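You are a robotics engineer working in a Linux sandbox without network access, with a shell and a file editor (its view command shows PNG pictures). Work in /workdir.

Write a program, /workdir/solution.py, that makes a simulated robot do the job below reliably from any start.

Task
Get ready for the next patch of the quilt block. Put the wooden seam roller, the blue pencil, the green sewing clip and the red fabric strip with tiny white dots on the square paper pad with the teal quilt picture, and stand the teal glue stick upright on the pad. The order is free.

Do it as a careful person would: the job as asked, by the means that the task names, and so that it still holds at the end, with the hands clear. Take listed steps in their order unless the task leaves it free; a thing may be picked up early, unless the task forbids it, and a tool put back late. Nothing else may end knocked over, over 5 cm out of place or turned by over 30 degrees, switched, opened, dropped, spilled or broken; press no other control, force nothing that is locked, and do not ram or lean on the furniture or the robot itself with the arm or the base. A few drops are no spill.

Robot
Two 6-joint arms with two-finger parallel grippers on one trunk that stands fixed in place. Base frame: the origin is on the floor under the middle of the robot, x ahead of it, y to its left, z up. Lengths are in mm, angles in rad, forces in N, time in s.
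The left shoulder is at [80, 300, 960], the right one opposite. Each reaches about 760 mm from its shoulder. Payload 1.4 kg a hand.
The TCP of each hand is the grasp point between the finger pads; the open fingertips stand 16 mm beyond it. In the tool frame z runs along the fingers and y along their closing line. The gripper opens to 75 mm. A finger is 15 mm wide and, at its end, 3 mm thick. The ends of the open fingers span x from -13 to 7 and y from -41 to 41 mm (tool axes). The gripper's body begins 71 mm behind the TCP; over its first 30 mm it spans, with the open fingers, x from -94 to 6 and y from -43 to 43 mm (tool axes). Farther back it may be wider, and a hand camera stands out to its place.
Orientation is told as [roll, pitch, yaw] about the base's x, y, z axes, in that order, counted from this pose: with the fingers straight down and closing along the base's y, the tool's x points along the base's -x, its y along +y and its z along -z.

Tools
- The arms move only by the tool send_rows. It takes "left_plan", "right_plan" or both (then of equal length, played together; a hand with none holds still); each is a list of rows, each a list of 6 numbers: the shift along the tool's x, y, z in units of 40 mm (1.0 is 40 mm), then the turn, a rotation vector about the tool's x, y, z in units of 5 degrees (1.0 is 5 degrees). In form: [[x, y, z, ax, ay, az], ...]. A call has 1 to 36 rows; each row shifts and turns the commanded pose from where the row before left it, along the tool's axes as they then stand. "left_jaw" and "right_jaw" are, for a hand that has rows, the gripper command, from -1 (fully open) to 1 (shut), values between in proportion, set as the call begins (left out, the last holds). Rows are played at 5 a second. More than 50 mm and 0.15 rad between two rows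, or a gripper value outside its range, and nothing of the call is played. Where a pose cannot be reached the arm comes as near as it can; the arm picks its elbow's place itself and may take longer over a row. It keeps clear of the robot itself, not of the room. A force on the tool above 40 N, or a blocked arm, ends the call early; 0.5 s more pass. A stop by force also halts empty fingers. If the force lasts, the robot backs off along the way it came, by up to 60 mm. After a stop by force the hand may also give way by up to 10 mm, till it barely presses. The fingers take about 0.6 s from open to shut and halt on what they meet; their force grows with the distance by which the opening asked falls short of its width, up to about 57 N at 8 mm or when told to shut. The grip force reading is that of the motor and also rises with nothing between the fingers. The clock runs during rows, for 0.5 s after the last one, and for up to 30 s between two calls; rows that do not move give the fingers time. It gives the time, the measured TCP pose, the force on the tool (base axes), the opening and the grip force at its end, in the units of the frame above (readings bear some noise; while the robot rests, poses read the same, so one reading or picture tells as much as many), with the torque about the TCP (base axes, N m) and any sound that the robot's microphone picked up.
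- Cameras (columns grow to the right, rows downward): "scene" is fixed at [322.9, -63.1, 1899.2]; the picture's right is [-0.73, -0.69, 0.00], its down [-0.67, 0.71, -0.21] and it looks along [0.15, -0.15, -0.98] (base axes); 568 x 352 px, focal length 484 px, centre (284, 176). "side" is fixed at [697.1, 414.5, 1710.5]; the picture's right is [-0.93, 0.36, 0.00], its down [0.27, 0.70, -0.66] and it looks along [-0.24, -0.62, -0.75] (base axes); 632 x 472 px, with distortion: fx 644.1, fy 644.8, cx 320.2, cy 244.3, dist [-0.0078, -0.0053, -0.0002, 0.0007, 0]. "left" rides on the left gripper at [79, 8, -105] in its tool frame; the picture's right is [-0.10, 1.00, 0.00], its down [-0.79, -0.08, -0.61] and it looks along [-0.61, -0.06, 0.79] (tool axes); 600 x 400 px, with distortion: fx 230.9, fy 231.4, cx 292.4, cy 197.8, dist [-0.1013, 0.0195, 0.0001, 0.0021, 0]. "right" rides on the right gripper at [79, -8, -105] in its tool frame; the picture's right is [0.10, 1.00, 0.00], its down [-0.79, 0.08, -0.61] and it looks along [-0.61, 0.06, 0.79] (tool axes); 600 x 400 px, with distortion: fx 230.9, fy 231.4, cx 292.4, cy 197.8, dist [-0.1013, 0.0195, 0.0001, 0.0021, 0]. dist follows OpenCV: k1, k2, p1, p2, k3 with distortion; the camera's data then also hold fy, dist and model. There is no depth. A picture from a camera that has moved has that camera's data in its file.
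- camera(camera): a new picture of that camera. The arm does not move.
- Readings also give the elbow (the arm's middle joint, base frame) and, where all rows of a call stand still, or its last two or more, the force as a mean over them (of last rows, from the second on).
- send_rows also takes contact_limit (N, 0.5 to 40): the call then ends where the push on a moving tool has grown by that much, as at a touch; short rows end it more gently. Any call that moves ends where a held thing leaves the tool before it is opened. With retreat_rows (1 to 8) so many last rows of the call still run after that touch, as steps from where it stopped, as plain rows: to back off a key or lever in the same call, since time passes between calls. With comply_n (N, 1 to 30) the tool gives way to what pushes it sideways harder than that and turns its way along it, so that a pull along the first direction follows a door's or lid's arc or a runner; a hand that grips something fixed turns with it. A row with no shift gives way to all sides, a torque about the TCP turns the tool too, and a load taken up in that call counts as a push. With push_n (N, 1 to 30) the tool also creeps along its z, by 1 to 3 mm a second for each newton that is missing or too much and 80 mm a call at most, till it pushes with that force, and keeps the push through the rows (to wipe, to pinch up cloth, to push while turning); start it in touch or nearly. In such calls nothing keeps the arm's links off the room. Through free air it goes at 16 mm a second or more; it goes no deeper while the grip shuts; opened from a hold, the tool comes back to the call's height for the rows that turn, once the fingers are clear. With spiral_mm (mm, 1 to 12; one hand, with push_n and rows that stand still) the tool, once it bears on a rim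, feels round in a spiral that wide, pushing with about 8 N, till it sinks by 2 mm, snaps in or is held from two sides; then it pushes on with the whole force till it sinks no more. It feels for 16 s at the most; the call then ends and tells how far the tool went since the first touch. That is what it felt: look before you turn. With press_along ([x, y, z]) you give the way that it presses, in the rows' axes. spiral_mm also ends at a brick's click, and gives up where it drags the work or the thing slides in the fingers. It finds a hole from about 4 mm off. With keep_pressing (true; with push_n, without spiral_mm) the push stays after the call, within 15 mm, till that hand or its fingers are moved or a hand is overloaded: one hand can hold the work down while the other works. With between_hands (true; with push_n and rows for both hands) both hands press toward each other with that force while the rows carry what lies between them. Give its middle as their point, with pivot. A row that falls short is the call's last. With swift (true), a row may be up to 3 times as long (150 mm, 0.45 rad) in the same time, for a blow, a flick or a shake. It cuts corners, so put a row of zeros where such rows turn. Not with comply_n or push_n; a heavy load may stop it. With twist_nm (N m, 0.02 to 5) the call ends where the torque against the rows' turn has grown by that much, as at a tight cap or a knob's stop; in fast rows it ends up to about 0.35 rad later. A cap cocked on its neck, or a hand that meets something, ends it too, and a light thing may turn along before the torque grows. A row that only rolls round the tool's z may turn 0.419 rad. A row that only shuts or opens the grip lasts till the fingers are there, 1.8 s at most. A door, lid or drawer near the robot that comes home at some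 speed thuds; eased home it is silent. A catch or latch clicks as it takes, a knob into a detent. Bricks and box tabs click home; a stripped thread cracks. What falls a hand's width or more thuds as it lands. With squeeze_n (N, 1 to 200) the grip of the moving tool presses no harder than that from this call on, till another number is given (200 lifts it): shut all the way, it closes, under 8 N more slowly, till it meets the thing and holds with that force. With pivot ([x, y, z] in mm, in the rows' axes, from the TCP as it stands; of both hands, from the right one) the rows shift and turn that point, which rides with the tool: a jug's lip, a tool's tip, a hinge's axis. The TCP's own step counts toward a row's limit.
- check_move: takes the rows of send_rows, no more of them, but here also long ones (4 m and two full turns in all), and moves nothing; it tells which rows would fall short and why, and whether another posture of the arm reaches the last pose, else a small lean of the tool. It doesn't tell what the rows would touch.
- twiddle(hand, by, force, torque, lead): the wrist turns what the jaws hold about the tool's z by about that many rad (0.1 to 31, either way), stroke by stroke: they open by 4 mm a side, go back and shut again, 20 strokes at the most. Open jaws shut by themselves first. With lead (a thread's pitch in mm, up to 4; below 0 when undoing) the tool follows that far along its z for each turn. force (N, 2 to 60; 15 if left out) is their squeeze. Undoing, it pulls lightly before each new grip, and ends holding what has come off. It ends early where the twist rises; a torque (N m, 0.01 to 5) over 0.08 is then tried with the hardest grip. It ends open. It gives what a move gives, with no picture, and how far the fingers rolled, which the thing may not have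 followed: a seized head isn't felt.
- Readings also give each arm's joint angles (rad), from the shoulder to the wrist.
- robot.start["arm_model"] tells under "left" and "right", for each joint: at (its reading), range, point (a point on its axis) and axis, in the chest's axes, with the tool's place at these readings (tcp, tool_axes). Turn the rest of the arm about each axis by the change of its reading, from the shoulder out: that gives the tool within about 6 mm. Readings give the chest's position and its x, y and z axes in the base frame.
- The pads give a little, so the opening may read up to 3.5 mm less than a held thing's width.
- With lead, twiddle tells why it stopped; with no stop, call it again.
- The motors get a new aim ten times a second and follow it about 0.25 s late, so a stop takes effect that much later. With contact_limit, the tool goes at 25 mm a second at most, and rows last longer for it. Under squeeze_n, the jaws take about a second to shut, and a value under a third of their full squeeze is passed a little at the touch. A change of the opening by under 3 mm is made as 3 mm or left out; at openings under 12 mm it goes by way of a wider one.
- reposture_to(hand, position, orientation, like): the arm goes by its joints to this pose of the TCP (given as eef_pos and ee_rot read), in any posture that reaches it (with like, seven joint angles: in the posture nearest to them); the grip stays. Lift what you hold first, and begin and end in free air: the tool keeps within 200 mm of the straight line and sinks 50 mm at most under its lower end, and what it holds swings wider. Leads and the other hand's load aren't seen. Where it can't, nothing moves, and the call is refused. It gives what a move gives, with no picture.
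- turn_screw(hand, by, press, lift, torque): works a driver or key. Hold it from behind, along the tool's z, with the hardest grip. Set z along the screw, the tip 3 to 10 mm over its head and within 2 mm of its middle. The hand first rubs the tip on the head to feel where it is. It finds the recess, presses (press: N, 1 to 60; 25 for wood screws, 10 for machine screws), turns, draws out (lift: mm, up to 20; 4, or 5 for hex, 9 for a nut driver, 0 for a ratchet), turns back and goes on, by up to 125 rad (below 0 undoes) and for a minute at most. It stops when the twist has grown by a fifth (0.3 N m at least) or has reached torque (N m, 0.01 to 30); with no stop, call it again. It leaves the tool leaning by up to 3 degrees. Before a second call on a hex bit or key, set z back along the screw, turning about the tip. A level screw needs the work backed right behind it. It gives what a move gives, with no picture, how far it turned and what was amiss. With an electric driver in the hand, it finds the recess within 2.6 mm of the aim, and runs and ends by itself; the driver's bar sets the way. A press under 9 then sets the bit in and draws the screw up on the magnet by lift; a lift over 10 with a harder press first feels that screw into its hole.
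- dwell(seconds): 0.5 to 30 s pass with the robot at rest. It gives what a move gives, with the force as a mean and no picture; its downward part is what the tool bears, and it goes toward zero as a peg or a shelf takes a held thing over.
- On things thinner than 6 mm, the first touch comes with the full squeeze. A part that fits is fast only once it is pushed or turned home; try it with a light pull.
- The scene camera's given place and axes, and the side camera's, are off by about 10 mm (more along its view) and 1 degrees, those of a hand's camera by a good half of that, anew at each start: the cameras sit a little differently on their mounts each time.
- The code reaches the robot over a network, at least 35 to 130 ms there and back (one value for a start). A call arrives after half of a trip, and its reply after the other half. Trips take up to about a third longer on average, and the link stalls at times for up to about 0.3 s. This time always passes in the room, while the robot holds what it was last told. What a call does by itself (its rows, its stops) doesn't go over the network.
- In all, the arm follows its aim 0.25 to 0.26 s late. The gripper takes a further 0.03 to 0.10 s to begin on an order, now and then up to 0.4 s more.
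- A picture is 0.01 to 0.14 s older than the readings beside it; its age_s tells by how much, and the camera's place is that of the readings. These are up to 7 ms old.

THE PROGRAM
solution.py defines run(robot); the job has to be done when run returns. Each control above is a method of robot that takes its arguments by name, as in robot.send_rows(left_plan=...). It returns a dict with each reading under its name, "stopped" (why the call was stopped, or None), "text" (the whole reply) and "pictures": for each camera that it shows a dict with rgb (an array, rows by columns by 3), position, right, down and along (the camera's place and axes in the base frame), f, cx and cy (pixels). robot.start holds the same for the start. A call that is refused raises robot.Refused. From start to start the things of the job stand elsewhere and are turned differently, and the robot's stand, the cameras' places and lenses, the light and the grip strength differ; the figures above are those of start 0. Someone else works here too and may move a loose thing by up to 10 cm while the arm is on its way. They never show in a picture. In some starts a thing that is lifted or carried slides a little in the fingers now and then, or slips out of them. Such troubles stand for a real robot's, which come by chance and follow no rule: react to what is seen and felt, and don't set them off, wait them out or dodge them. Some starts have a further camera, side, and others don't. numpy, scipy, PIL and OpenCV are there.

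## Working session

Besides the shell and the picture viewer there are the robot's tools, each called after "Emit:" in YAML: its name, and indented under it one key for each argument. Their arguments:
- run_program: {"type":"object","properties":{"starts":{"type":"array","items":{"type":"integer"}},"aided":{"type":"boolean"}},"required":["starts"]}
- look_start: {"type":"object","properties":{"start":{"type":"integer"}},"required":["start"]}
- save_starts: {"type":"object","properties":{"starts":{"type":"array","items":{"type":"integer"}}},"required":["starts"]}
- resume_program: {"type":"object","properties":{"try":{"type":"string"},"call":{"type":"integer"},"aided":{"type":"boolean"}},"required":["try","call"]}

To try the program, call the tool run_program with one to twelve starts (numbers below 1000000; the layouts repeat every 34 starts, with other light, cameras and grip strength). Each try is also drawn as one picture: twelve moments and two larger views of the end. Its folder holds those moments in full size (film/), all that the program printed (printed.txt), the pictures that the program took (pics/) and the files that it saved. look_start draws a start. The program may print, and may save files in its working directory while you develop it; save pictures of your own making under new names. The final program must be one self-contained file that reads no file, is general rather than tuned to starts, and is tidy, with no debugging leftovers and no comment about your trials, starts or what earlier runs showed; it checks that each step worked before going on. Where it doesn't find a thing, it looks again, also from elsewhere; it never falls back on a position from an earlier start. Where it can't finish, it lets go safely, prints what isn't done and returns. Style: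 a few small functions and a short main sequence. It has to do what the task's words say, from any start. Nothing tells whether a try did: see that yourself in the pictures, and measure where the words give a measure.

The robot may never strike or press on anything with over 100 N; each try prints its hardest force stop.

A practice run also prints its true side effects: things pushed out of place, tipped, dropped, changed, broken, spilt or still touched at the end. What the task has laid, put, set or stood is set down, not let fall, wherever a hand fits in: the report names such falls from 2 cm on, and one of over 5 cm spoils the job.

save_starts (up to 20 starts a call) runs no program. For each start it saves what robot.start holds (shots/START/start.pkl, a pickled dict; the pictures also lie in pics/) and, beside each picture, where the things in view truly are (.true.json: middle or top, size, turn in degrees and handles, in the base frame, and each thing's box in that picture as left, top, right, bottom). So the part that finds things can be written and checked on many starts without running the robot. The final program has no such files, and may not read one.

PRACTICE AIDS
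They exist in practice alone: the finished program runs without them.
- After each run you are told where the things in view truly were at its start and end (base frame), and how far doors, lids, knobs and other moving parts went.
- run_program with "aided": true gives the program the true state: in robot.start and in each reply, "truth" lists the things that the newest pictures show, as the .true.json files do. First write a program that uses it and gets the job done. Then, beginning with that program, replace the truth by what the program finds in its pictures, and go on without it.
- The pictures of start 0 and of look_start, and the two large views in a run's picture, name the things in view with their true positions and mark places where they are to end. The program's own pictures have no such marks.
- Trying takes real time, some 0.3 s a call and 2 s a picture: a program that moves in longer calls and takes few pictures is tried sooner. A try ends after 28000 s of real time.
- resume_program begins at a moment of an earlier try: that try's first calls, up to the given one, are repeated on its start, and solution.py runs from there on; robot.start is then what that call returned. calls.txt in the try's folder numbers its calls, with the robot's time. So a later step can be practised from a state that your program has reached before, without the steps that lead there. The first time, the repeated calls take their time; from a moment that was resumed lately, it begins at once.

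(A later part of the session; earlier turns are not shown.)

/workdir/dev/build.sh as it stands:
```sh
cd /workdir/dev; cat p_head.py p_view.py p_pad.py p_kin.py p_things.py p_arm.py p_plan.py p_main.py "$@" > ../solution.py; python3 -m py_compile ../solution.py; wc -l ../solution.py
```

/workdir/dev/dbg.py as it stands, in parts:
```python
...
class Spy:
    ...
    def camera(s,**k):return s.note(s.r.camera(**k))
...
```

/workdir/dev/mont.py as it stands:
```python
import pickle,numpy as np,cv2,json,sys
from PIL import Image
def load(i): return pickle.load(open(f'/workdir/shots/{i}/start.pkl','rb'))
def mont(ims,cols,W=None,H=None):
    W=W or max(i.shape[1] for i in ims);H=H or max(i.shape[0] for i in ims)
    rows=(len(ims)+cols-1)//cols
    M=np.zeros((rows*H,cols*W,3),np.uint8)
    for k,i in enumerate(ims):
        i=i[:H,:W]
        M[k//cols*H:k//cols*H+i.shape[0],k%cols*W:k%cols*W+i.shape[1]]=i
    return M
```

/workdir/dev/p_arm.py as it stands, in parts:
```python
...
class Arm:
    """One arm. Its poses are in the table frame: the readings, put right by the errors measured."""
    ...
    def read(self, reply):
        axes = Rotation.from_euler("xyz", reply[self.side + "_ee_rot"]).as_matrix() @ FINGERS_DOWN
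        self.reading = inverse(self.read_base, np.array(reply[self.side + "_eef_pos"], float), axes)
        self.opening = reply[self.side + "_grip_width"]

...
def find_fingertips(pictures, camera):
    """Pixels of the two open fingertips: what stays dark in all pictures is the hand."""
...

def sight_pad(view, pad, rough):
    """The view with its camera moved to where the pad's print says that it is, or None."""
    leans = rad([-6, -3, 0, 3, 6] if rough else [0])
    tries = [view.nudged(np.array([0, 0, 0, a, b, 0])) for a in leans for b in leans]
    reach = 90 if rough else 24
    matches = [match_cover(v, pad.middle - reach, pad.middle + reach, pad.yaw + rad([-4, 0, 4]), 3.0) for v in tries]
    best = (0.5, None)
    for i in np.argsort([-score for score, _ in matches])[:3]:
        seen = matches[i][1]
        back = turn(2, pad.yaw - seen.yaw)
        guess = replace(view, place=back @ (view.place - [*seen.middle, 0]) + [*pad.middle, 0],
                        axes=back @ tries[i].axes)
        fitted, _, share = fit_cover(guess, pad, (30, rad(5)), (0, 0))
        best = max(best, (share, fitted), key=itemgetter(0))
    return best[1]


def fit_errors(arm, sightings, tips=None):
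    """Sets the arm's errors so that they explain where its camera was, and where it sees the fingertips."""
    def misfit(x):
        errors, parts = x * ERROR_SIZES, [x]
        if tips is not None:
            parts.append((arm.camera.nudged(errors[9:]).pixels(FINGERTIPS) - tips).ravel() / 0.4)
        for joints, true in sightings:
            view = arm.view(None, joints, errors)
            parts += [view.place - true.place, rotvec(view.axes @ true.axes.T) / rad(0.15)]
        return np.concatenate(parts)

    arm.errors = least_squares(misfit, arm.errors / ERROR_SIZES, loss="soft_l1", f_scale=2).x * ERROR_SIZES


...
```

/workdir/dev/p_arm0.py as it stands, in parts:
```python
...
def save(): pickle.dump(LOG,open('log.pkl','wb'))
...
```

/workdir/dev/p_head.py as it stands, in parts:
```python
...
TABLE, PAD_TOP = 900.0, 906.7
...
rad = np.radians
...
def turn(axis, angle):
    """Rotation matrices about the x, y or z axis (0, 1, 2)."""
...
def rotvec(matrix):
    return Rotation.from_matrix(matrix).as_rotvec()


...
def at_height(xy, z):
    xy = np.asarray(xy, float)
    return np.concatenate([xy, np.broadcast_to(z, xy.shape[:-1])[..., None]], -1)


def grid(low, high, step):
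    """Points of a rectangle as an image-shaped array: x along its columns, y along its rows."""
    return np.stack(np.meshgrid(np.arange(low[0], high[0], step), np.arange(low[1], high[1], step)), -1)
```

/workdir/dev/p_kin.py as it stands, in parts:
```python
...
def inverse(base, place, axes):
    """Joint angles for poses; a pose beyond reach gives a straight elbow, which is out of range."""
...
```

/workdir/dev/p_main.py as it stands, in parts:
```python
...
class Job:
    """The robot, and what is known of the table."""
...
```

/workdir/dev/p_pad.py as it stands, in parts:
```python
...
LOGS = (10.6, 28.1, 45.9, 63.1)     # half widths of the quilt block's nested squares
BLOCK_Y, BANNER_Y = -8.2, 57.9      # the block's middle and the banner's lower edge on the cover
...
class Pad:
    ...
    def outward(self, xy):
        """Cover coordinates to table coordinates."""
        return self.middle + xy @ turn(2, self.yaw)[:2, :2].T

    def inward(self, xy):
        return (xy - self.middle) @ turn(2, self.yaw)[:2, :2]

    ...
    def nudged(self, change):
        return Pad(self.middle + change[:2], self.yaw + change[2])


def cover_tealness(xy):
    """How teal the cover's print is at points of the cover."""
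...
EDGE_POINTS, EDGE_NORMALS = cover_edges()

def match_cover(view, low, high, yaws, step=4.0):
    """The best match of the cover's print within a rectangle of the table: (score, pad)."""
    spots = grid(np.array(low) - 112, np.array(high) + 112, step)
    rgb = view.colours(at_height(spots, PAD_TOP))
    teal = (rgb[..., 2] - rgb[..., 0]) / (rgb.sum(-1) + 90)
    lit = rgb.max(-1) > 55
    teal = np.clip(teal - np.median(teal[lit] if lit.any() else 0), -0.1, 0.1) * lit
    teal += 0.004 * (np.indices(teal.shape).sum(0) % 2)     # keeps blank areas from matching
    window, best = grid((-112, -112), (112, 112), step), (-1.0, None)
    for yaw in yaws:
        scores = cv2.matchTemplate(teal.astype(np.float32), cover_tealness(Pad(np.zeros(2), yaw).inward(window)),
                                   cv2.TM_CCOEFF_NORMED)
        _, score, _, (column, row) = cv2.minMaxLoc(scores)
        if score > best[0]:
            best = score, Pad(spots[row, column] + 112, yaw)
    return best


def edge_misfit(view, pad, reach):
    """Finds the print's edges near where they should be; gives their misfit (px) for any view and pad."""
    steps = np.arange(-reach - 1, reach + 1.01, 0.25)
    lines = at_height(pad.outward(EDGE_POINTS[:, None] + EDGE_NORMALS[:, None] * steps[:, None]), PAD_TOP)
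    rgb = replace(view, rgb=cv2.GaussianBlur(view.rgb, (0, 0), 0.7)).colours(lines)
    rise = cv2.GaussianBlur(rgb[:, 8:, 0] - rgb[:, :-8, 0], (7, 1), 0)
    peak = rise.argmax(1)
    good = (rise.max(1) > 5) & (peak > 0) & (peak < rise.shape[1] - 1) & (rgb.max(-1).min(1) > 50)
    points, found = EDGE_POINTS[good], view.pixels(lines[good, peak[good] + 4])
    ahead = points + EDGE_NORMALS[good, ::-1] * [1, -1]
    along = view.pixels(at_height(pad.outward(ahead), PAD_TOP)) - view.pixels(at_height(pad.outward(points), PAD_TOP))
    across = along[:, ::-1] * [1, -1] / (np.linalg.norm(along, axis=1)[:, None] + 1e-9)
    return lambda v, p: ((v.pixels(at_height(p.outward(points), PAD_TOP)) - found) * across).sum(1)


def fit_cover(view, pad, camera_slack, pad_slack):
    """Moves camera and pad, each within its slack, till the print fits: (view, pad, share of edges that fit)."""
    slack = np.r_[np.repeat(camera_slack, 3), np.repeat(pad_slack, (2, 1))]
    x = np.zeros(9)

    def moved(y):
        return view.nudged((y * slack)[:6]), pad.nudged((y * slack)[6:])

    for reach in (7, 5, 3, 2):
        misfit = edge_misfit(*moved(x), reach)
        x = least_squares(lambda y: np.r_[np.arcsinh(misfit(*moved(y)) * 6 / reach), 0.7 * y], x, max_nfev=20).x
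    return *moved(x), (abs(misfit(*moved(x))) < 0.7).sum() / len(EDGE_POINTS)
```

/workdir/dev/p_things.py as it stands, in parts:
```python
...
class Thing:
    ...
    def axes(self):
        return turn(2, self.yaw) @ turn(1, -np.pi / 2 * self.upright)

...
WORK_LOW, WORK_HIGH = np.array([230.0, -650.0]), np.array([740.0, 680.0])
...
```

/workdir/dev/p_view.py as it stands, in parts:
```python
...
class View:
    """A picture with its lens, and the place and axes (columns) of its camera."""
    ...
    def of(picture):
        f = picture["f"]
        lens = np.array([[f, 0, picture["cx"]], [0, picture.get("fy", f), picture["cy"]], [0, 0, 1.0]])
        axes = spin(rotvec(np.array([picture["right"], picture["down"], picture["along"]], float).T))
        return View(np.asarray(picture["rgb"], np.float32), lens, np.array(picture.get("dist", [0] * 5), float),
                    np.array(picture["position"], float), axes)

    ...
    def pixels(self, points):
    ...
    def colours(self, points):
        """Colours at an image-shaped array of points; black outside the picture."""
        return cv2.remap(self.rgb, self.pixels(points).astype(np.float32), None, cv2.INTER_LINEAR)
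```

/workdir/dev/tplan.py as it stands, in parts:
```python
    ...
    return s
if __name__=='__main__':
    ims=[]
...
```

```bash
cd /workdir/runs; cat 007_start0/dbg.txt; grep -h 'cal ' 00[78]*/dbg.txt | cut -c1-200
```

```text
  13.4 pad [ 513.8 -125.9] 270.9715652357107 True
  48.1 cal left RRnnnn res [3.6 0.7] tips 0.4 [ 1.6  0.3  0.8 -1.1 -1.2 -1. ] [-18.  -11.8   6.1  -0.    5.9   3.7] [ 0.4 -0.7  0.5]
  92.0 cal right RRnnnn res [2.3 0.5] tips 0.2 [ 0.2 -0.4  1.5  2.1  1.8  1.3] [  8.5 -12.7   2.2   8.1   7.5   3.1] [ 0.1 -0.1 -0.3]
  97.4 PLAN fabric strip right tilt 25 lean -0 skew 0 [ 586.5 -281.1] -> [ 537.4 -184. ] -179 m14
 105.3   find#1 hand strip: [ 591.6 -280.7]  172 c0.82 m-89 err [6.1 0.6] -3
 107.2   find#2 hand strip: [ 589.2 -283.4]  172 c0.82 m-92 err [ 4.  -2.3] -3
 115.9   touch err [5.5 0.5 2.5] lag [4.1 2.2 4.1] w 26.0
 118.1   pick w 1.5 43.2 [ 5.4 -0.   0.1]
 123.6   carried True w 1.5 over [ 0.6 -0.1 22.7]
 123.6   carried TRUE [ 539.8 -184.5] 10 {'top_z': 939.0, 'lies_open': 0.69} tool [ 542.3 -184.1  949.2]
 127.7   touch err [2.1 1.8 1.1] lag [ 1.4  1.3 -0. ] w 1.5
 133.8   find#4 hand strip: [ 545.3 -180.9] -178 c0.86 m15 err [2.6 0.4] -1
 139.4 PLAN sewing clip right tilt 10 lean 0 skew 0 [ 378.9 -248.7] -> [ 461.1 -194.4] -14 m15
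 144.9   find#6 hand clip: [ 376.1 -247.5]  167 c0.90 m-63 err [1.7 0.7] -0
 146.7   find#7 hand clip: [ 373.7 -249. ]  167 c0.93 m-65 err [3.7 2.7] -0
 153.4   touch err [ 0.2 -0.3 -0.4] lag [1.3 1.7 7.7] w 32.3
 155.3   pick w 11.3 57.0 [ 0.7  0.  -0.6]
 160.4   carried True w 11.3 over [-0.9  0.  23.6]
 160.4   carried TRUE [ 463.  -194.8] 167 {'tilt': 1, 'foot_top_z': [929.0, 937.0]} tool [ 465.  -195.6  946.8]
 166.1   touch err [ 0.1 -0.1  1.9] lag [0.8 1.3 3.7] w 11.3
 172.3   find#9 hand clip: [ 464.2 -198.3]  166 c0.88 m11 err [-0.1 -0.5] -1
 177.4 PAD MOVED [-1.2 -4.7] 0.5306094504363202
 177.4 PLAN pencil right tilt 20 lean 0 skew 0 [ 483.4 -364.4] -> [ 512.7 -130.6] 2 m9
 185.6   find#11 hand pencil: [ 486.5 -361.1]   72 c0.91 m-219 err [2.  2.5] -0
 187.8   find#12 hand pencil: [ 482.8 -359.7]   72 c0.93 m-218 err [ 1.8 -1.5] 1
 194.3   touch err [ 0.4  0.  -0.1] lag [ 0.2 -0.8 -0.4] w 27.9
 196.2   pick w 5.9 57.0 [ 0.2 -0.  -0.3]
 205.9   carried True w 5.3 over [ 0.8 -0.6 32.1]
 205.9   carried TRUE [ 515.9 -131.9] -178 {'tilt': 18, 'foot_top_z': [934.0, 945.0]} tool [ 514.9 -131.2  956. ]
 213.3   touch err [1.3 1.  3. ] lag [0.2 0.6 7.4] w 5.3
 219.6   find#14 hand pencil: [ 519.7 -130.4]    2 c0.90 m2 err [-2.8 -0.3] 0
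 225.6 PLAN seam roller right tilt 30 lean 0 skew 0 [467.  43.] -> [512.1 -86.9] -178 m21
 236.4   find#16 hand roller: [470.3  48. ] -123 c0.88 m-152 err [-8.  -0.6] -0
 238.3   find#17 hand roller: [467.8  46.1] -123 c0.88 m-150 err [-5.  -1.6] -0
 245.3   touch err [-0.   0.2  4.5] lag [-0.7 -1.4  2.8] w 49.8
 247.7   pick w 26.7 57.0 [2.6 0.  3.8]
 255.8   carried True w 26.7 over [-2.2  3.3 13.1]
 255.8   carried TRUE [505.1 -81.2] -178 {'tilt': 4, 'foot_top_z': [916.0, 948.0]} tool [508.3 -83.7 941.7]
 261.4   touch err [2.1 0.5 2.6] lag [-3.1  1.7 -0.1] w 26.7
 267.5   find#19 hand roller: [514.  -84.9] -178 c0.84 m19 err [-3.9  0.9] -0
 274.1 PLAN glue stick right tilt 50 lean 0 skew 0 [ 656. -134.] -> [ 451.2 -165.1] 32 m19
 284.1   find#21 hand stick: [ 659. -132.]    0 up c0.91 m-64 err [-1.5  5. ] 0
 286.1   find#22 hand stick: [ 669. -132.]    0 up c0.87 m-74 err [-1.3 15. ] 0 <<<<
 296.1   pick w 21.3 56.9 [-3.6 -0.  -2.6]
 303.2   carried True w 21.3 over [-0.6  0.8 25.9]
 303.2   carried TRUE [ 439.6 -170.2] -58 {'tilt': 0, 'foot_top_z': [938.0, 1018.0]} tool [ 447.7 -166.1  980.8]
 309.0   touch err [ 1.1 -0.1  1.2] lag [-1.6 -0.3  2.9] w 21.3
 315.7   find#24 hand stick: [ 439.8 -173.3]   32 up c0.68 m7 err [ 0.4 -3.5] 0
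  48.1 cal left RRnnnn res [3.6 0.7] tips 0.4 [ 1.6  0.3  0.8 -1.1 -1.2 -1. ] [-18.  -11.8   6.1  -0.    5.9   3.7] [ 0.4 -0.7  0.5]
  92.0 cal right RRnnnn res [2.3 0.5] tips 0.2 [ 0.2 -0.4  1.5  2.1  1.8  1.3] [  8.5 -12.7   2.2   8.1   7.5   3.1] [ 0.1 -0.1 -0.3]
  36.2 cal left RRnnnn res [4.3 0.9] tips 0.4 [ 0.4  0.8 -0.7  0.5 -0.2  0.3] [-22.2 -24.8   1.8  -0.6   7.3   4. ] [ 0.1 -0.5  0.1]
  75.9 cal right RRnn-R-R res [29.2  5.3] tips 5.3 [-0.4 -8.  -0.1  6.1 -7.3 -1. ] [-22.9  37.2 -48.2 -14.2  -6.2   3.7] [-1.5  4.7 -0.2]
  47.4 cal left RRnnnn res [40.5  3.5] tips 1.1 [-0.6 -0.5 -0.4 -0.5  1.4  0.6] [-16.4 -11.1  -1.2   6.8   4.4  -3.6] [-0.5 -0.9  0.2]
  89.7 cal right RRnnnn res [5.1 0.8] tips 0.1 [-1.3  0.5 -0.4  2.3 -0.1  5.8] [-13.5  -1.6  -0.9   0.9  -5.    2.8] [-0.4 -1.2  0.5]
  40.8 cal left RRnnnn res [11.8  2.4] tips 0.2 [ 1.7 -0.2 -0.   1.8 -1.  -0.9] [26.1 -3.9 -1.6  1.1  6.1 -4. ] [ 0.1 -0.4 -0.6]
  82.9 cal right RR-Rn-Rn res [32.8  5.1] tips 0.3 [ 5.2 -5.6  2.5  3.1 -5.5 -3.7] [ 59.5  33.5 -33.    0.7   3.8   7.4] [1.8 0.9 1.3]
  47.8 cal left RRnnnn res [1.7 0.6] tips 0.2 [ 0.7  0.2  1.5 -1.3  0.2  1.3] [-9.7 -5.9  8.7  2.5 -0.9  4.5] [ 0.1 -0.3  0.1]
  91.4 cal right RRnnnn res [5.3 0.3] tips 0.3 [ 0.4  0.1  1.   1.7 -1.5  1.5] [ 2.7 -3.2  2.6 -0.1 -0.6  5.1] [-0.4 -0.1 -0.7]
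  36.1 cal left RRnnnn res [6.2 1.5] tips 0.2 [ 1.5  0.7 -0.4  0.1 -2.1  2.7] [ 8.3 -9.2  2.4 -1.1  0.5  8.9] [ 0.2 -0.5  0.1]
  80.0 cal right RRnnn-R res [38.2  4.7] tips 2.6 [-0.  -0.2  1.5  3.1 -2.4  2.5] [23.3 -2.4 -2.  -4.7 -5.2 -0.2] [ 0.1 -0.1  0.8]
  43.0 cal left RRn-Rnn res [55.1  4.5] tips 0.3 [ 0.8 -0.5  0.4 -0.  -0.7  0. ] [ 9.2  3.6 -7.   3.4 -7.3 -1.7] [ 0.6 -0.1 -0.5]
  82.9 cal right RRnnnn res [3.5 0.6] tips 0.1 [-0.   0.4  0.6  1.7 -1.1  1. ] [15.9  8.1  3.6  8.  -4.4 -1.6] [ 0.  -1.2 -0.3]
  36.3 cal left RRnnnn res [10.4  1.2] tips 0.2 [ 0.2 -0.1  1.  -0.8 -1.6 -1.9] [ 4.8 25.   4.7  5.8 -2.  -5.7] [ 0.3  0.5 -0.5]
  76.0 cal right RRnnnn res [4.3 0.5] tips 0.5 [-0.2  0.8  0.7 -0.6 -1.5  0.7] [-2.  22.4  7.9  6.8  1.6  0.3] [-0.6 -0.1 -0.2]
  42.1 cal right RRnnnn res [5.2 0.9] tips 0.2 [-1.   0.7 -0.5  2.4 -0.1  5.4] [-12.8  -3.2  -0.7   0.8  -5.    2.8] [-0.3 -1.2  0.4]
  40.9 cal left RRnnnn res [12.1  2.5] tips 0.3 [ 1.5 -0.2  0.1  1.8 -0.9 -0.7] [26.4 -3.1 -1.5  1.3  6.  -4.1] [ 0.1 -0.4 -0.6]
  46.5 cal right RRnnn-R res [38.1  5.7] tips 3.3 [ 0.1  0.1  1.1  3.4 -2.2  2.3] [23.8 -8.2 -2.6 -4.7 -5.1  0.7] [ 0.2 -0.3  0.7]
  41.9 cal right RRnnnn res [4.7 0.7] tips 0.5 [-0.4  1.   0.5 -0.7 -1.6  0.5] [-3.9 22.8  8.9  6.8  1.   0.2] [-0.7 -0.1 -0.4]
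```

```bash
cd /workdir/dev; cat > tcal.py <<'EOF'
from lib import *
import glob,os
class R: pass
def pic(path):
    d=json.load(open(path[:-4]+'.json'));d['rgb']=np.array(Image.open(path).convert('RGB'));return d
def calpics(run,side):
    """views before first non-cal scene picture"""
    fs=sorted(glob.glob(f'/workdir/runs/{run}/pics/*.png'))
    out=[];n=0
    for f in fs:
        b=os.path.basename(f)
        if b.startswith('000'):continue
        if 'scene' in b:
            n+=1
            if n==2:break
        elif side in b:out.append(f)
    return out
def mk(run):
    i=int(run.split('start')[1]);r=R();r.start=load(i);job=Job(r)
    fs=[f for f in sorted(glob.glob(f'/workdir/runs/{run}/pics/*scene.png')) if '/000' not in f]
    view=View.of(pic(fs[0]))
    _, pad = match_cover(view, WORK_LOW, WORK_HIGH, rad(np.arange(0, 360, 6)))
    job.scene, job.pad, share = fit_cover(view, pad, (12, rad(1)), (100, 1))
    return job
def reading(arm,f):
    v=View.of(pic(f));axes=v.axes@arm.camera.axes.T;place=v.place-axes@arm.camera.place
    return v.rgb,inverse(arm.read_base,place,axes)
def drawpad(view,pad,col=(255,0,255),im=None):
    im=view.rgb.astype(np.uint8).copy() if im is None else im
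    for u in view.pixels(at_height(pad.outward(EDGE_POINTS),PAD_TOP)):cv2.circle(im,tuple(np.round(u).astype(int)),0,col,-1)
    return im
if __name__=='__main__':
    ims=[]
    for run,side in (('007_start1','right'),('007_start19','right'),('007_start3','right'),('007_start5','left'),('007_start12','left')):
        job=mk(run);arm=job.arms[side=='right'];S=[]
        print(run,side,job.pad.middle)
        for f in calpics(run,side):
            rgb,j=reading(arm,f);view=arm.view(rgb,j,arm.errors)
            true=(len(S)>1 and sight_pad(view,job.pad,False)) or sight_pad(view,job.pad,True)
            im=drawpad(view,job.pad,(255,255,0))
            if true:
                S.append((j,true));fit_errors(arm,S);drawpad(true,job.pad,im=im)
                sh=(abs(edge_misfit(true,job.pad,2)(true,job.pad))<.7).sum()/len(EDGE_POINTS)
                print('  ',j,'share %.2f'%sh,'d',true.place-view.place,np.degrees(rotvec(true.axes@view.axes.T)),'dist',np.linalg.norm(true.place-[*job.pad.middle,900]).round())
            else:print('  ',j,'none')
            u=np.clip(view.pixels(np.r_[job.pad.middle,PAD_TOP]).astype(int),[100,70],[500,330])
            ims.append(cv2.resize(im[u[1]-70:u[1]+70,u[0]-100:u[0]+100],None,fx=1.2,fy=1.2))
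        while len(ims)%8:ims.append(ims[0]*0)
    Image.fromarray(mont(ims,8)).save('z.png')
EOF
time python3 tcal.py
```

```text
007_start1 right [415.18 207.82]
   [0.96 0.41 1.09 1.11 0.   0.  ] share 0.64 d [-24.36   4.86 -26.37] [-1.25 -4.4  -2.97] dist 348.0
   [ 1.2  -0.02  1.56  1.37 -0.42 -1.41] share 0.70 d [  5.43 -30.83   6.21] [1.69 1.81 0.65] dist 465.0
   [0.64 0.28 1.16 1.48 0.58 1.51] share 0.62 d [-15.84  32.45  38.35] [-7.27  0.03 -2.16] dist 403.0
   [ 0.92  0.77  0.7   1.32 -0.31 -1.12] share 0.93 d [  5.26 -12.23  -6.49] [0.65 1.16 0.95] dist 262.0
   [ 0.6  -0.02  1.74  0.9   0.05 -0.43] share 0.53 d [  3.01 -17.57  14.42] [ 2.28 -0.39  0.98] dist 448.0
   [0.79 0.89 0.48 1.51 0.52 0.99] share 0.69 d [ 1.17 -9.83 21.69] [-6.64 -0.81 -1.62] dist 287.0
007_start19 right [445.01 234.67]
   [0.98 0.39 1.15 1.04 0.   0.34] share 0.57 d [ 17.46  33.62 -15.  ] [-5.33 -3.21 -2.82] dist 337.0
   [ 1.24 -0.06  1.59  1.34 -0.41 -1.48] share 0.60 d [ 16.57 -23.71 -13.58] [4.41 0.91 0.04] dist 445.0
   [0.61 0.19 1.36 1.4  0.63 1.54] none
   [ 1.06  0.62  0.52  1.5  -0.37 -0.92] share 0.77 d [-14.21 -21.7   -7.22] [2.26 0.38 1.78] dist 362.0
   [ 0.86 -0.17  1.74  1.04 -0.19 -0.67] share 0.57 d [ 3.44 17.78 -1.37] [ 1.28 -2.47 -1.75] dist 430.0
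   [0.85 0.52 0.82 1.43 0.49 0.49] share 0.60 d [30.35  1.23  5.51] [-2.7  -0.3  -1.88] dist 359.0
007_start3 right [416.65 193.86]
   [ 0.94  0.36  1.17  1.09 -0.   -0.  ] share 0.89 d [ 28.58 -18.08  -0.32] [-5.45 -0.09  0.09] dist 354.0
   [ 1.41 -0.05  1.61  1.39 -0.5  -1.7 ] share 0.83 d [ -2.85 -11.34  -0.54] [-0.22 -0.26  0.15] dist 465.0
   [ 0.69 -0.04  1.6   1.25  0.54  1.41] share 0.68 d [-11.57  30.1  -26.41] [ 0.22 -3.76 -2.32] dist 382.0
   [ 1.04  0.52  1.04  1.18 -0.4  -1.29] share 0.96 d [2.98 5.74 0.63] [0.02 0.34 0.22] dist 276.0
   [0.8  0.6  0.94 1.08 0.37 0.85] share 0.59 d [  6.97   3.16 -29.94] [0.11 5.97 1.85] dist 268.0
   [ 0.72 -0.27  1.92  0.87 -0.07 -0.58] share 0.84 d [10.43 -7.98 12.91] [0.61 0.38 0.02] dist 450.0
007_start5 left [ 495.98 -118.38]
   [-0.76  0.33  1.22  1.07 -0.01  0.  ] share 0.72 d [  3.3  -14.42 -28.88] [-0.81 -2.55  1.87] dist 330.0
   [-1.09 -0.11  1.62  1.45  0.49  1.5 ] share 0.78 d [ 3.27 22.86 19.98] [ 0.21  2.87 -0.62] dist 464.0
   [-0.51  0.06  1.43  1.45 -0.5  -1.45] share 0.72 d [15.12 12.6  15.08] [ 1.39  4.69 -0.97] dist 433.0
   [-0.67  0.66  0.53  1.47 -0.42 -0.51] share 0.68 d [ -5.62 -12.48   8.3 ] [ 1.04 -4.39  2.12] dist 316.0
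   [-0.9   0.74  0.51  1.47  0.46  0.53] share 0.88 d [ 9.9  14.96 29.49] [-0.53  3.16 -1.49] dist 315.0
   [-1.03 -0.25  1.81  1.02 -0.09 -0.53] share 0.65 d [ 15.47 -18.56 -40.24] [ 1.51 -1.26  2.16] dist 408.0
007_start12 left [409.1 -78.8]
   [-0.82  0.22  1.36  1.04 -0.    0.  ] share 0.71 d [-22.89 -23.33 -18.96] [ 1.23 -5.1   2.17] dist 293.0
   [-0.24 -0.16  1.69  1.48 -0.63 -1.81] share 0.68 d [ 8.84  6.03 14.91] [-3.72  2.52 -0.92] dist 428.0
   [-1.02 -0.39  1.93  1.33  0.43  1.39] share 0.62 d [ 29.81  -2.61 -38.22] [-5.11 -0.14 -0.24] dist 396.0
   [-0.6   0.53  0.84  1.48 -0.37 -1.45] share 0.65 d [  5.44 -53.24  40.99] [13.48  2.36 -0.57] dist 301.0
   [-0.93  0.47  0.98  1.45  0.25  1.34] share 0.56 d [-13.26  56.58  -7.78] [-9.52  0.6  -1.18] dist 321.0
   [-1.16 -0.44  1.91  1.3  -0.03 -0.49] share 0.69 d [-24.42 -51.15  -9.11] [ 1.62 -2.15  4.08] dist 413.0
real	0m11.160s
user	0m11.008s
sys	0m0.167s
```

View /workdir/dev/z.png

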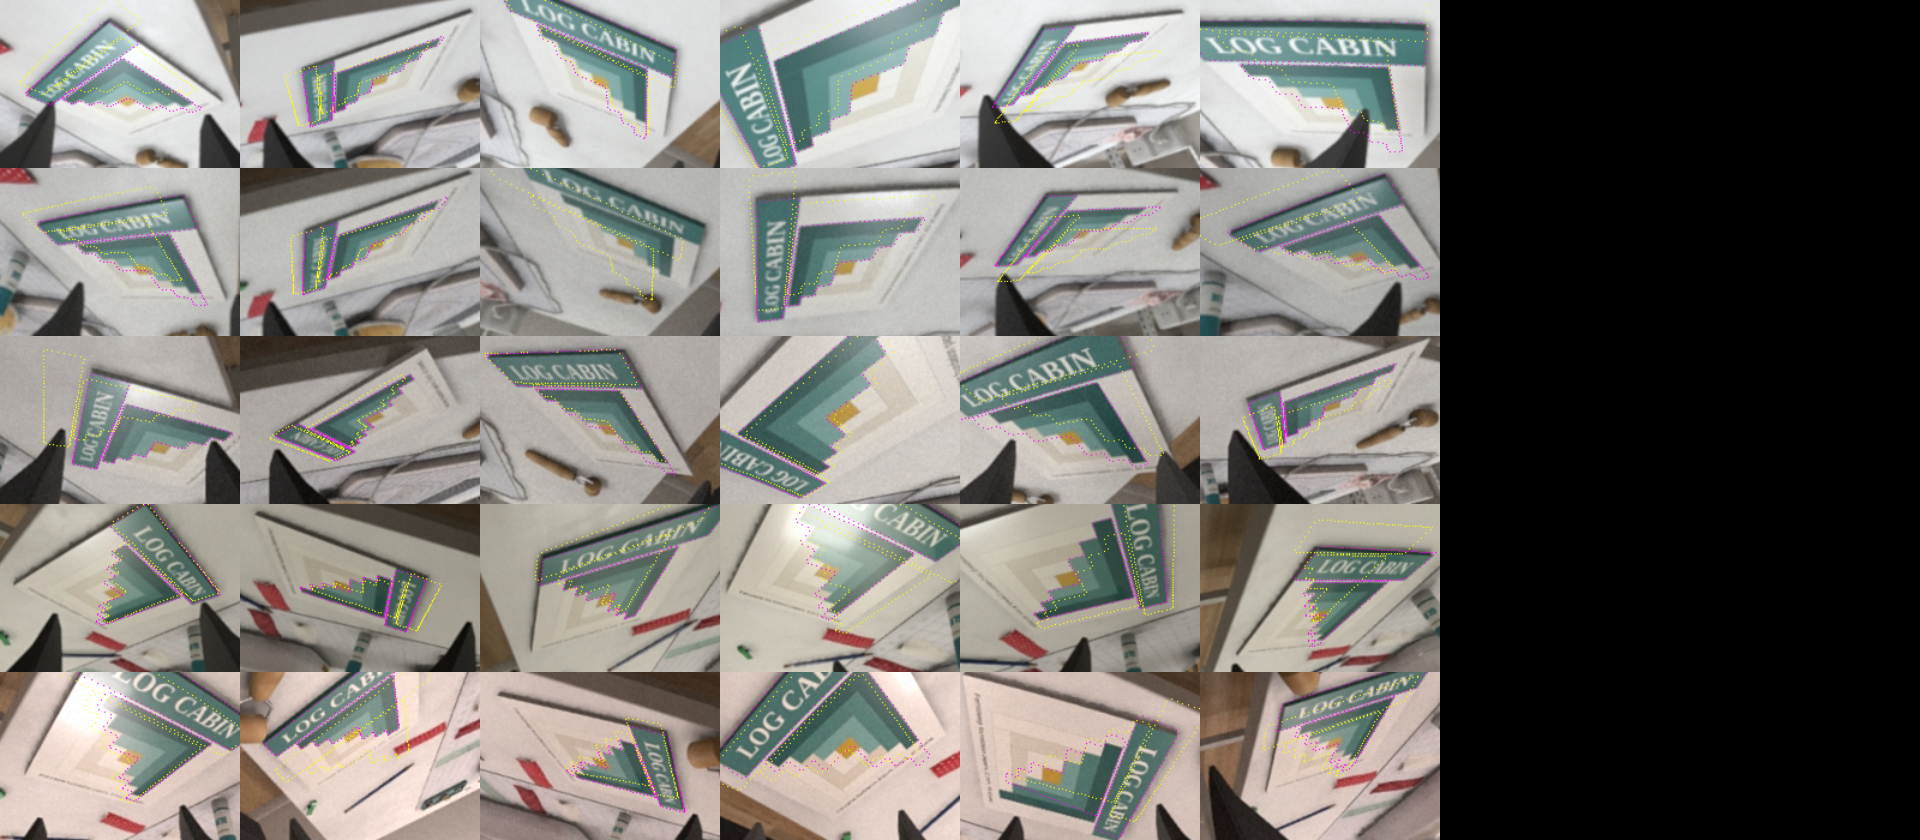

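```bash
cd /workdir/dev; cat > t6.py <<'EOF'
from tcal import *
D=[]
for run in sorted(os.listdir('/workdir/runs')):
    if run[:3] not in('006','007'):continue
    job=mk(run)
    for arm in job.arms:
        D.append((run,arm.side,job.pad.__dict__,[(rgb.astype(np.uint8),j) for rgb,j in (reading(arm,f) for f in calpics(run,arm.side))]))
pickle.dump(D,open('cal3.pkl','wb'))
# mean tealness of good sightings
acc=[];spots=grid((-111,-111),(112,112),1.5)
for run,side,pad,ps in D:
    r=R();r.start=load(int(run.split('start')[1]));arm=Arm(r,side);pad=Pad(**pad)
    for rgb,j in ps[:4]:
        v=arm.view(rgb.astype(np.float32),j,arm.errors);t=sight_pad(v,pad,True)
        if t and (abs(edge_misfit(t,pad,2)(t,pad))<.7).sum()/len(EDGE_POINTS)>.93:
            c=t.colours(at_height(pad.outward(spots),PAD_TOP));te=(c[...,2]-c[...,0])/(c.sum(-1)+90);acc.append(te-np.median(te[(abs(spots)<90).all(-1)&(cover_tealness(spots)==0)]))
m=np.median(acc,0);print(len(acc))
x,y=spots[...,0],spots[...,1]-BLOCK_Y;ring=np.searchsorted(LOGS,np.maximum(abs(x),abs(y)));T=cover_tealness(spots)
for k in range(4):print(k,np.median(m[(ring==k)&(T>0)]) if k else '',np.median(m[(ring==k)&(T<=0)]))
print('banner',np.median(m[T==np.float32(.85)]),m[T==np.float32(.85)].mean(),'rest',np.median(m[(ring==4)&(T==0)&(abs(spots)<90).all(-1)]),'out',np.median(m[(abs(spots)>99).any(-1)]))
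Image.fromarray(cv2.resize(np.clip(np.hstack([m*800+100,T*100+100]),0,255).astype(np.uint8),None,fx=3,fy=3)).save('z.png')
EOF
time python3 t6.py
```

```text
14
0  -0.19265531
1 0.07455273 -0.0031866038
2 0.09446442 -0.014550964
3 0.09164728 -0.002472974
banner 0.07934059 0.07304336 rest 0.0017672129 out 0.0056207096
real	0m19.307s
user	0m19.179s
sys	0m0.244s
```

View /workdir/dev/z.png

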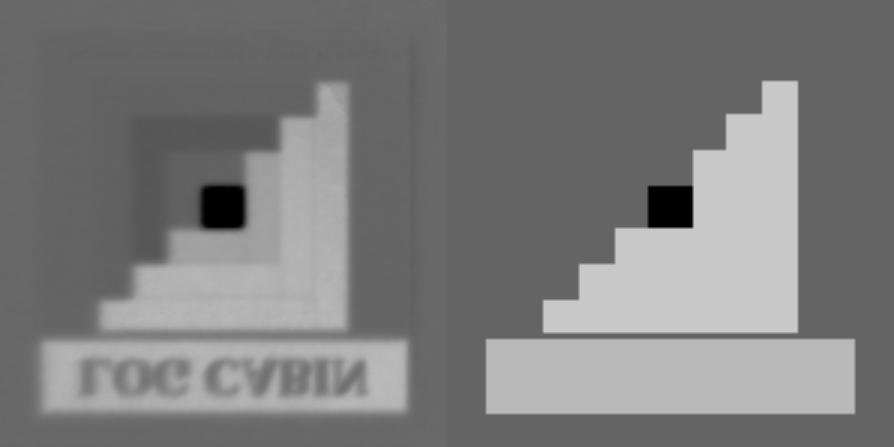

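```bash
cd /workdir/dev; python3 - <<'EOF'
s=open('p_pad.py').read()
old=s[s.index('def match_cover'):s.index('def edge_misfit')]
new='''def tealness(view, xy):
    """How teal a picture is at points of the pad's plane, and where it is light enough to tell."""
    rgb = view.colours(at_height(xy, PAD_TOP))
    teal, lit = (rgb[..., 2] - rgb[..., 0]) / (rgb.sum(-1) + 90), rgb.max(-1) > 55
    return np.clip(teal - np.median(teal[lit] if lit.any() else 0), -0.15, 0.1) * lit, lit


def match_cover(view, low, high, yaws, step=4.0):
    """The best match of the cover's print within a rectangle of the table: (score, pad)."""
    spots = grid(np.array(low) - 112, np.array(high) + 112, step)
    teal = np.maximum(tealness(view, spots)[0], -0.1)
    teal += 0.004 * (np.indices(teal.shape).sum(0) % 2)     # keeps blank areas from matching
    window, best = grid((-112, -112), (112, 112), step), (-1.0, None)
    for yaw in yaws:
        scores = cv2.matchTemplate(teal.astype(np.float32), cover_tealness(Pad(np.zeros(2), yaw).inward(window)),
                                   cv2.TM_CCOEFF_NORMED)
        _, score, _, (column, row) = cv2.minMaxLoc(scores)
        if score > best[0]:
            best = score, Pad(spots[row, column] + 112, yaw)
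    return best


def align_cover(view, pad):
    """Moves the camera till the teal of its picture lies on that of the print, blurred at first: (match, view)."""
    spots = grid((-99, -102), (100, 103), 3.0)
    slack, x = np.repeat([60, rad(10)], 3), np.zeros(6)

    def standard(image, weight, blur):
        image = cv2.GaussianBlur(image * weight, (0, 0), blur) / (cv2.GaussianBlur(weight, (0, 0), blur) + 0.01)
        image = (image - np.average(image, weights=weight + 1e-6)) * weight
        return image.ravel() / (np.linalg.norm(image) + 1e-9)

    for blur in np.repeat([4, 2, 1], 5):
        shown = [tealness(view.nudged(y * slack), pad.outward(spots)) for y in (x, *(x + 0.01 * np.eye(6)))]
        weight = np.all([lit for _, lit in shown], 0).astype(np.float32)
        now, *moved = (standard(teal, weight, blur) for teal, _ in shown)
        model, slope = standard(cover_tealness(spots), weight, blur), (moved - now) / 0.01
        x += np.linalg.solve(slope @ slope.T + 0.002 * np.eye(6), slope @ (model - now) - 0.002 * x)
    return now @ model, view.nudged(x * slack)


'''
open('p_pad.py','w').write(s.replace(old,new))
s=open('p_arm.py').read()
old=s[s.index('def sight_pad'):s.index('def fit_errors')]
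new='''def sight_pad(view, pad):
    """The view with its camera moved to where the pad's print says that it is, or None."""
    tries = [view.nudged(np.array([0, 0, 0, a, b, 0])) for a, b in product(rad([-5, 0, 5]), repeat=2)]
    matches = [match_cover(v, pad.middle - 90, pad.middle + 90, pad.yaw + rad([-4, 0, 4])) for v in tries]
    aligned = []
    for i in np.argsort([-score for score, _ in matches])[:3]:
        seen = matches[i][1]
        back = turn(2, pad.yaw - seen.yaw)
        aligned.append(align_cover(replace(view, place=back @ (view.place - [*seen.middle, 0]) + [*pad.middle, 0],
                                           axes=back @ tries[i].axes), pad))
    match, guess = max(aligned, key=itemgetter(0))
    fitted, _, share = fit_cover(guess, pad, (10, rad(2)), (0, 0), (3, 2))
    INFO[:]=[[round(float(a[0]),2) for a in aligned],round(share,2),np.linalg.norm(fitted.place-guess.place).round(1)]
    return fitted if share > 0.3 else None
INFO=[]


'''
open('p_arm.py','w').write(s.replace(old,new))
s=open('p_pad.py').read()
s=s.replace("def fit_cover(view, pad, camera_slack, pad_slack):","def fit_cover(view, pad, camera_slack, pad_slack, reaches=(7, 5, 3, 2)):").replace("for reach in (7, 5, 3, 2):","for reach in reaches:")
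open('p_pad.py','w').write(s)
EOF
cat > t7.py <<'EOF'
from tcal import *
D=pickle.load(open('cal3.pkl','rb'));ims=[]
for run,side,pad,ps in D:
    r=R();r.start=load(int(run.split('start')[1]));arm=Arm(r,side);pad=Pad(**pad);S=[];I=[];t0=time.time()
    for rgb,j in ps:
        v=arm.view(rgb.astype(np.float32),j,arm.errors);t=sight_pad(v,pad)
        if t:S.append((j,t));I.append(list(INFO));fit_errors(arm,S)
        else:print('   none',INFO)
    fit_errors(arm,S,find_fingertips([p[0].astype(np.float32) for p in ps],arm.camera))
    print(run,side,np.degrees(arm.errors[:6]).round(1),arm.errors[6:12].round(),'%.1fs'%(time.time()-t0))
    for (j,t),i in zip(S,I):
        v=arm.view(None,j,arm.errors);e=np.linalg.norm(v.place-t.place)
        if e>5 or max(i[0])<.9 or i[1]<.8:print('    res %.0f %.1f'%(e,np.degrees(np.linalg.norm(rotvec(v.axes@t.axes.T)))),i)
        if e>8:
            im=drawpad(t,pad);u=np.clip(t.pixels(np.r_[pad.middle,PAD_TOP]).astype(int),[100,70],[500,330])
            ims.append(cv2.resize(im[u[1]-70:u[1]+70,u[0]-100:u[0]+100],None,fx=2,fy=2))
if ims:Image.fromarray(mont(ims[:16],4)).save('z.png')
EOF
time python3 t7.py
```

```text
006_start16 left [-0.5  1.1  0.4  4.9 -0.3  2.2] [12. 14.  3. -3. -1. 14.] 2.1s
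    res 2 0.3 [[0.96, 0.96, 0.96], np.float64(0.72), np.float64(6.9)]
    res 1 0.4 [[0.94, 0.94, 0.94], np.float64(0.73), np.float64(19.1)]
006_start16 right [-0.2  0.4  0.9  1.  -1.7 -0.5] [-8.  7.  6.  4. -2. -6.] 2.0s
    res 2 0.2 [[0.94, 0.94, 0.94], np.float64(0.67), np.float64(9.1)]
    res 2 0.2 [[0.96, 0.96, 0.96], np.float64(0.64), np.float64(10.5)]
007_start0 left [ 0.3 -0.2  1.1 -1.  -1.3 -0.2] [-9. -4.  4.  0.  4.  3.] 1.9s
    res 2 0.2 [[0.94, 0.91, 0.94], np.float64(0.78), np.float64(6.2)]
    res 6 0.6 [[0.95, 0.95, 0.95], np.float64(0.59), np.float64(4.2)]
    res 4 0.7 [[0.94, 0.88, 0.92], np.float64(0.65), np.float64(17.5)]
007_start0 right [ 0.3 -0.3  1.3  2.1  1.9  1.2] [  9. -13.   2.   8.   8.   3.] 1.9s
    res 1 0.2 [[0.96, 0.96, 0.96], np.float64(0.71), np.float64(8.0)]
    res 2 0.1 [[0.92, 0.94, 0.93], np.float64(0.63), np.float64(4.1)]
007_start1 left [ 0.6  0.9 -0.6  0.2 -0.2  0.2] [-23. -26.   2.  -0.   8.   3.] 1.9s
    res 4 0.7 [[0.92, 0.89, 0.92], np.float64(0.76), np.float64(10.9)]
007_start1 right [ 1.8  1.9 -2.6  1.4 -3.2 -1.8] [-13. -20.   7.  -2.  -6.   3.] 1.9s
    res 4 1.6 [[0.92, 0.93, 0.92], np.float64(0.43), np.float64(21.3)]
    res 22 1.6 [[0.92, 0.93, 0.92], np.float64(0.67), np.float64(26.9)]
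    res 5 0.7 [[0.89, 0.93, 0.88], np.float64(0.44), np.float64(22.3)]
    res 10 1.1 [[0.93, 0.93, 0.93], np.float64(0.94), np.float64(9.4)]
    res 3 1.6 [[0.92, 0.92, 0.9], np.float64(0.39), np.float64(6.6)]
    res 7 0.5 [[0.93, 0.93, 0.92], np.float64(0.39), np.float64(18.5)]
007_start12 left [-0.2 -4.2  0.3  0.9  2.7 -0.5] [-17. -31. -16.   4.   5.  -5.] 1.9s
    res 15 0.2 [[0.89, 0.9, 0.89], np.float64(0.59), np.float64(12.9)]
    res 4 0.8 [[0.93, 0.93, 0.88], np.float64(0.53), np.float64(23.8)]
    res 17 0.7 [[0.95, 0.91, 0.94], np.float64(0.51), np.float64(21.1)]
    res 10 2.9 [[0.95, 0.95, 0.95], np.float64(0.53), np.float64(18.2)]
    res 9 1.3 [[0.96, 0.96, 0.96], np.float64(0.93), np.float64(15.6)]
    res 12 2.8 [[0.94, 0.89, 0.89], np.float64(0.56), np.float64(13.7)]
007_start12 right [-1.3  0.6 -0.4  2.2 -0.1  5.8] [-13.  -2.  -1.   1.  -5.   3.] 1.7s
    res 2 0.5 [[0.95, 0.96, 0.95], np.float64(0.77), np.float64(3.8)]
    res 6 0.8 [[0.95, 0.94, 0.95], np.float64(0.87), np.float64(15.1)]
    res 3 0.2 [[0.96, 0.96, 0.97], np.float64(0.78), np.float64(8.5)]
007_start19 left [ 1.8  0.5 -1.   2.2 -1.  -0.7] [23. -3. -1.  0.  6. -4.] 1.8s
    res 6 0.2 [[0.95, 0.95, 0.95], np.float64(0.94), np.float64(18.0)]
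    res 7 1.2 [[0.97, 0.97, 0.98], np.float64(0.7), np.float64(35.0)]
    res 9 1.2 [[0.9, 0.9, 0.91], np.float64(0.72), np.float64(64.3)]
007_start19 right [ 3.9 -2.1  2.1  3.1 -3.8 -4.7] [ 66.  26.  -5.  12. -14.  -4.] 1.9s
    res 3 1.0 [[0.93, 0.93, 0.93], np.float64(0.45), np.float64(15.8)]
    res 16 1.9 [[0.93, 0.87, 0.93], np.float64(0.62), np.float64(30.0)]
    res 7 3.7 [[0.88, 0.88, 0.91], np.float64(0.37), np.float64(25.6)]
    res 17 0.7 [[0.93, 0.93, 0.92], np.float64(0.78), np.float64(20.1)]
    res 5 1.0 [[0.93, 0.92, 0.87], np.float64(0.37), np.float64(20.1)]
    res 43 6.5 [[0.93, 0.93, 0.92], np.float64(0.37), np.float64(15.3)]
007_start2 left [ 0.7  0.3  1.2 -1.3  0.2  1.2] [-10.  -6.   8.   3.  -1.   4.] 1.7s
    res 2 0.5 [[0.96, 0.94, 0.94], np.float64(0.77), np.float64(6.2)]
    res 0 0.4 [[0.86, 0.89, 0.86], np.float64(0.94), np.float64(25.7)]
007_start2 right [ 0.7  0.7  0.   2.1 -1.5  1.5] [ 4. -6.  3. -0. -0.  5.] 1.8s
    res 1 0.1 [[0.95, 0.88, 0.92], np.float64(0.67), np.float64(7.4)]
    res 5 0.3 [[0.94, 0.94, 0.93], np.float64(0.65), np.float64(5.5)]
    res 3 0.2 [[0.96, 0.95, 0.96], np.float64(0.64), np.float64(6.2)]
    res 3 0.2 [[0.95, 0.95, 0.92], np.float64(0.68), np.float64(14.0)]
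    res 3 0.1 [[0.96, 0.96, 0.93], np.float64(0.71), np.float64(7.1)]
007_start3 left [ 1.5  0.7 -1.   0.5 -2.   2.7] [  7. -10.   1.  -2.   1.   9.] 1.8s
    res 1 0.4 [[0.93, 0.86, 0.93], np.float64(0.79), np.float64(27.1)]
    res 6 1.4 [[0.89, 0.9, 0.9], np.float64(0.92), np.float64(21.0)]
007_start3 right [ 1.2  0.2  1.4  2.7 -2.6  1.6] [ 29. -11.  -1.  -4.  -3.  -2.] 1.7s
    res 7 0.8 [[0.94, 0.93, 0.93], np.float64(0.72), np.float64(9.7)]
    res 8 1.1 [[0.94, 0.94, 0.94], np.float64(0.48), np.float64(30.2)]
   none [[0.88, 0.88, 0.9], np.float64(0.25), np.float64(14.7)]
007_start5 left [ 0.9  1.2  0.1 -0.4 -1.2  0.7] [ 7.  8.  1.  4. -5. -1.] 1.8s
    res 23 3.0 [[0.88, 0.88, 0.88], np.float64(0.32), np.float64(36.5)]
    res 3 0.1 [[0.94, 0.94, 0.94], np.float64(0.79), np.float64(12.8)]
    res 73 11.5 [[0.85, 0.84, 0.85], np.float64(0.45), np.float64(41.3)]
    res 2 1.9 [[0.94, 0.94, 0.88], np.float64(0.56), np.float64(7.6)]
007_start5 right [-0.2  0.3  0.2  2.1 -1.1  1.2] [16.  9.  3.  8. -4. -1.] 1.7s
    res 1 0.4 [[0.96, 0.88, 0.96], np.float64(0.75), np.float64(4.3)]
    res 3 0.3 [[0.96, 0.88, 0.92], np.float64(0.61), np.float64(12.4)]
   none [[0.84, 0.85, 0.84], np.float64(0.26), np.float64(15.4)]
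007_start7 left [ 0.3 -0.2  1.1 -0.9 -1.6 -2.1] [ 3. 24.  5.  5. -2. -5.] 1.7s
    res 3 0.6 [[0.9, 0.92, 0.92], np.float64(0.76), np.float64(6.6)]
    res 2 0.4 [[0.91, 0.92, 0.9], np.float64(0.73), np.float64(8.2)]
007_start7 right [ 0.3  0.4  0.5 -0.1 -1.5  0.6] [ 2. 20.  5.  6.  3.  1.] 1.7s
    res 1 0.1 [[0.95, 0.95, 0.95], np.float64(0.76), np.float64(13.4)]
    res 2 0.1 [[0.93, 0.85, 0.92], np.float64(0.68), np.float64(4.7)]
    res 1 0.3 [[0.95, 0.96, 0.95], np.float64(0.68), np.float64(9.5)]
    res 3 0.2 [[0.95, 0.87, 0.87], np.float64(0.64), np.float64(16.8)]
real	0m33.994s
user	0m33.942s
sys	0m0.245s
```

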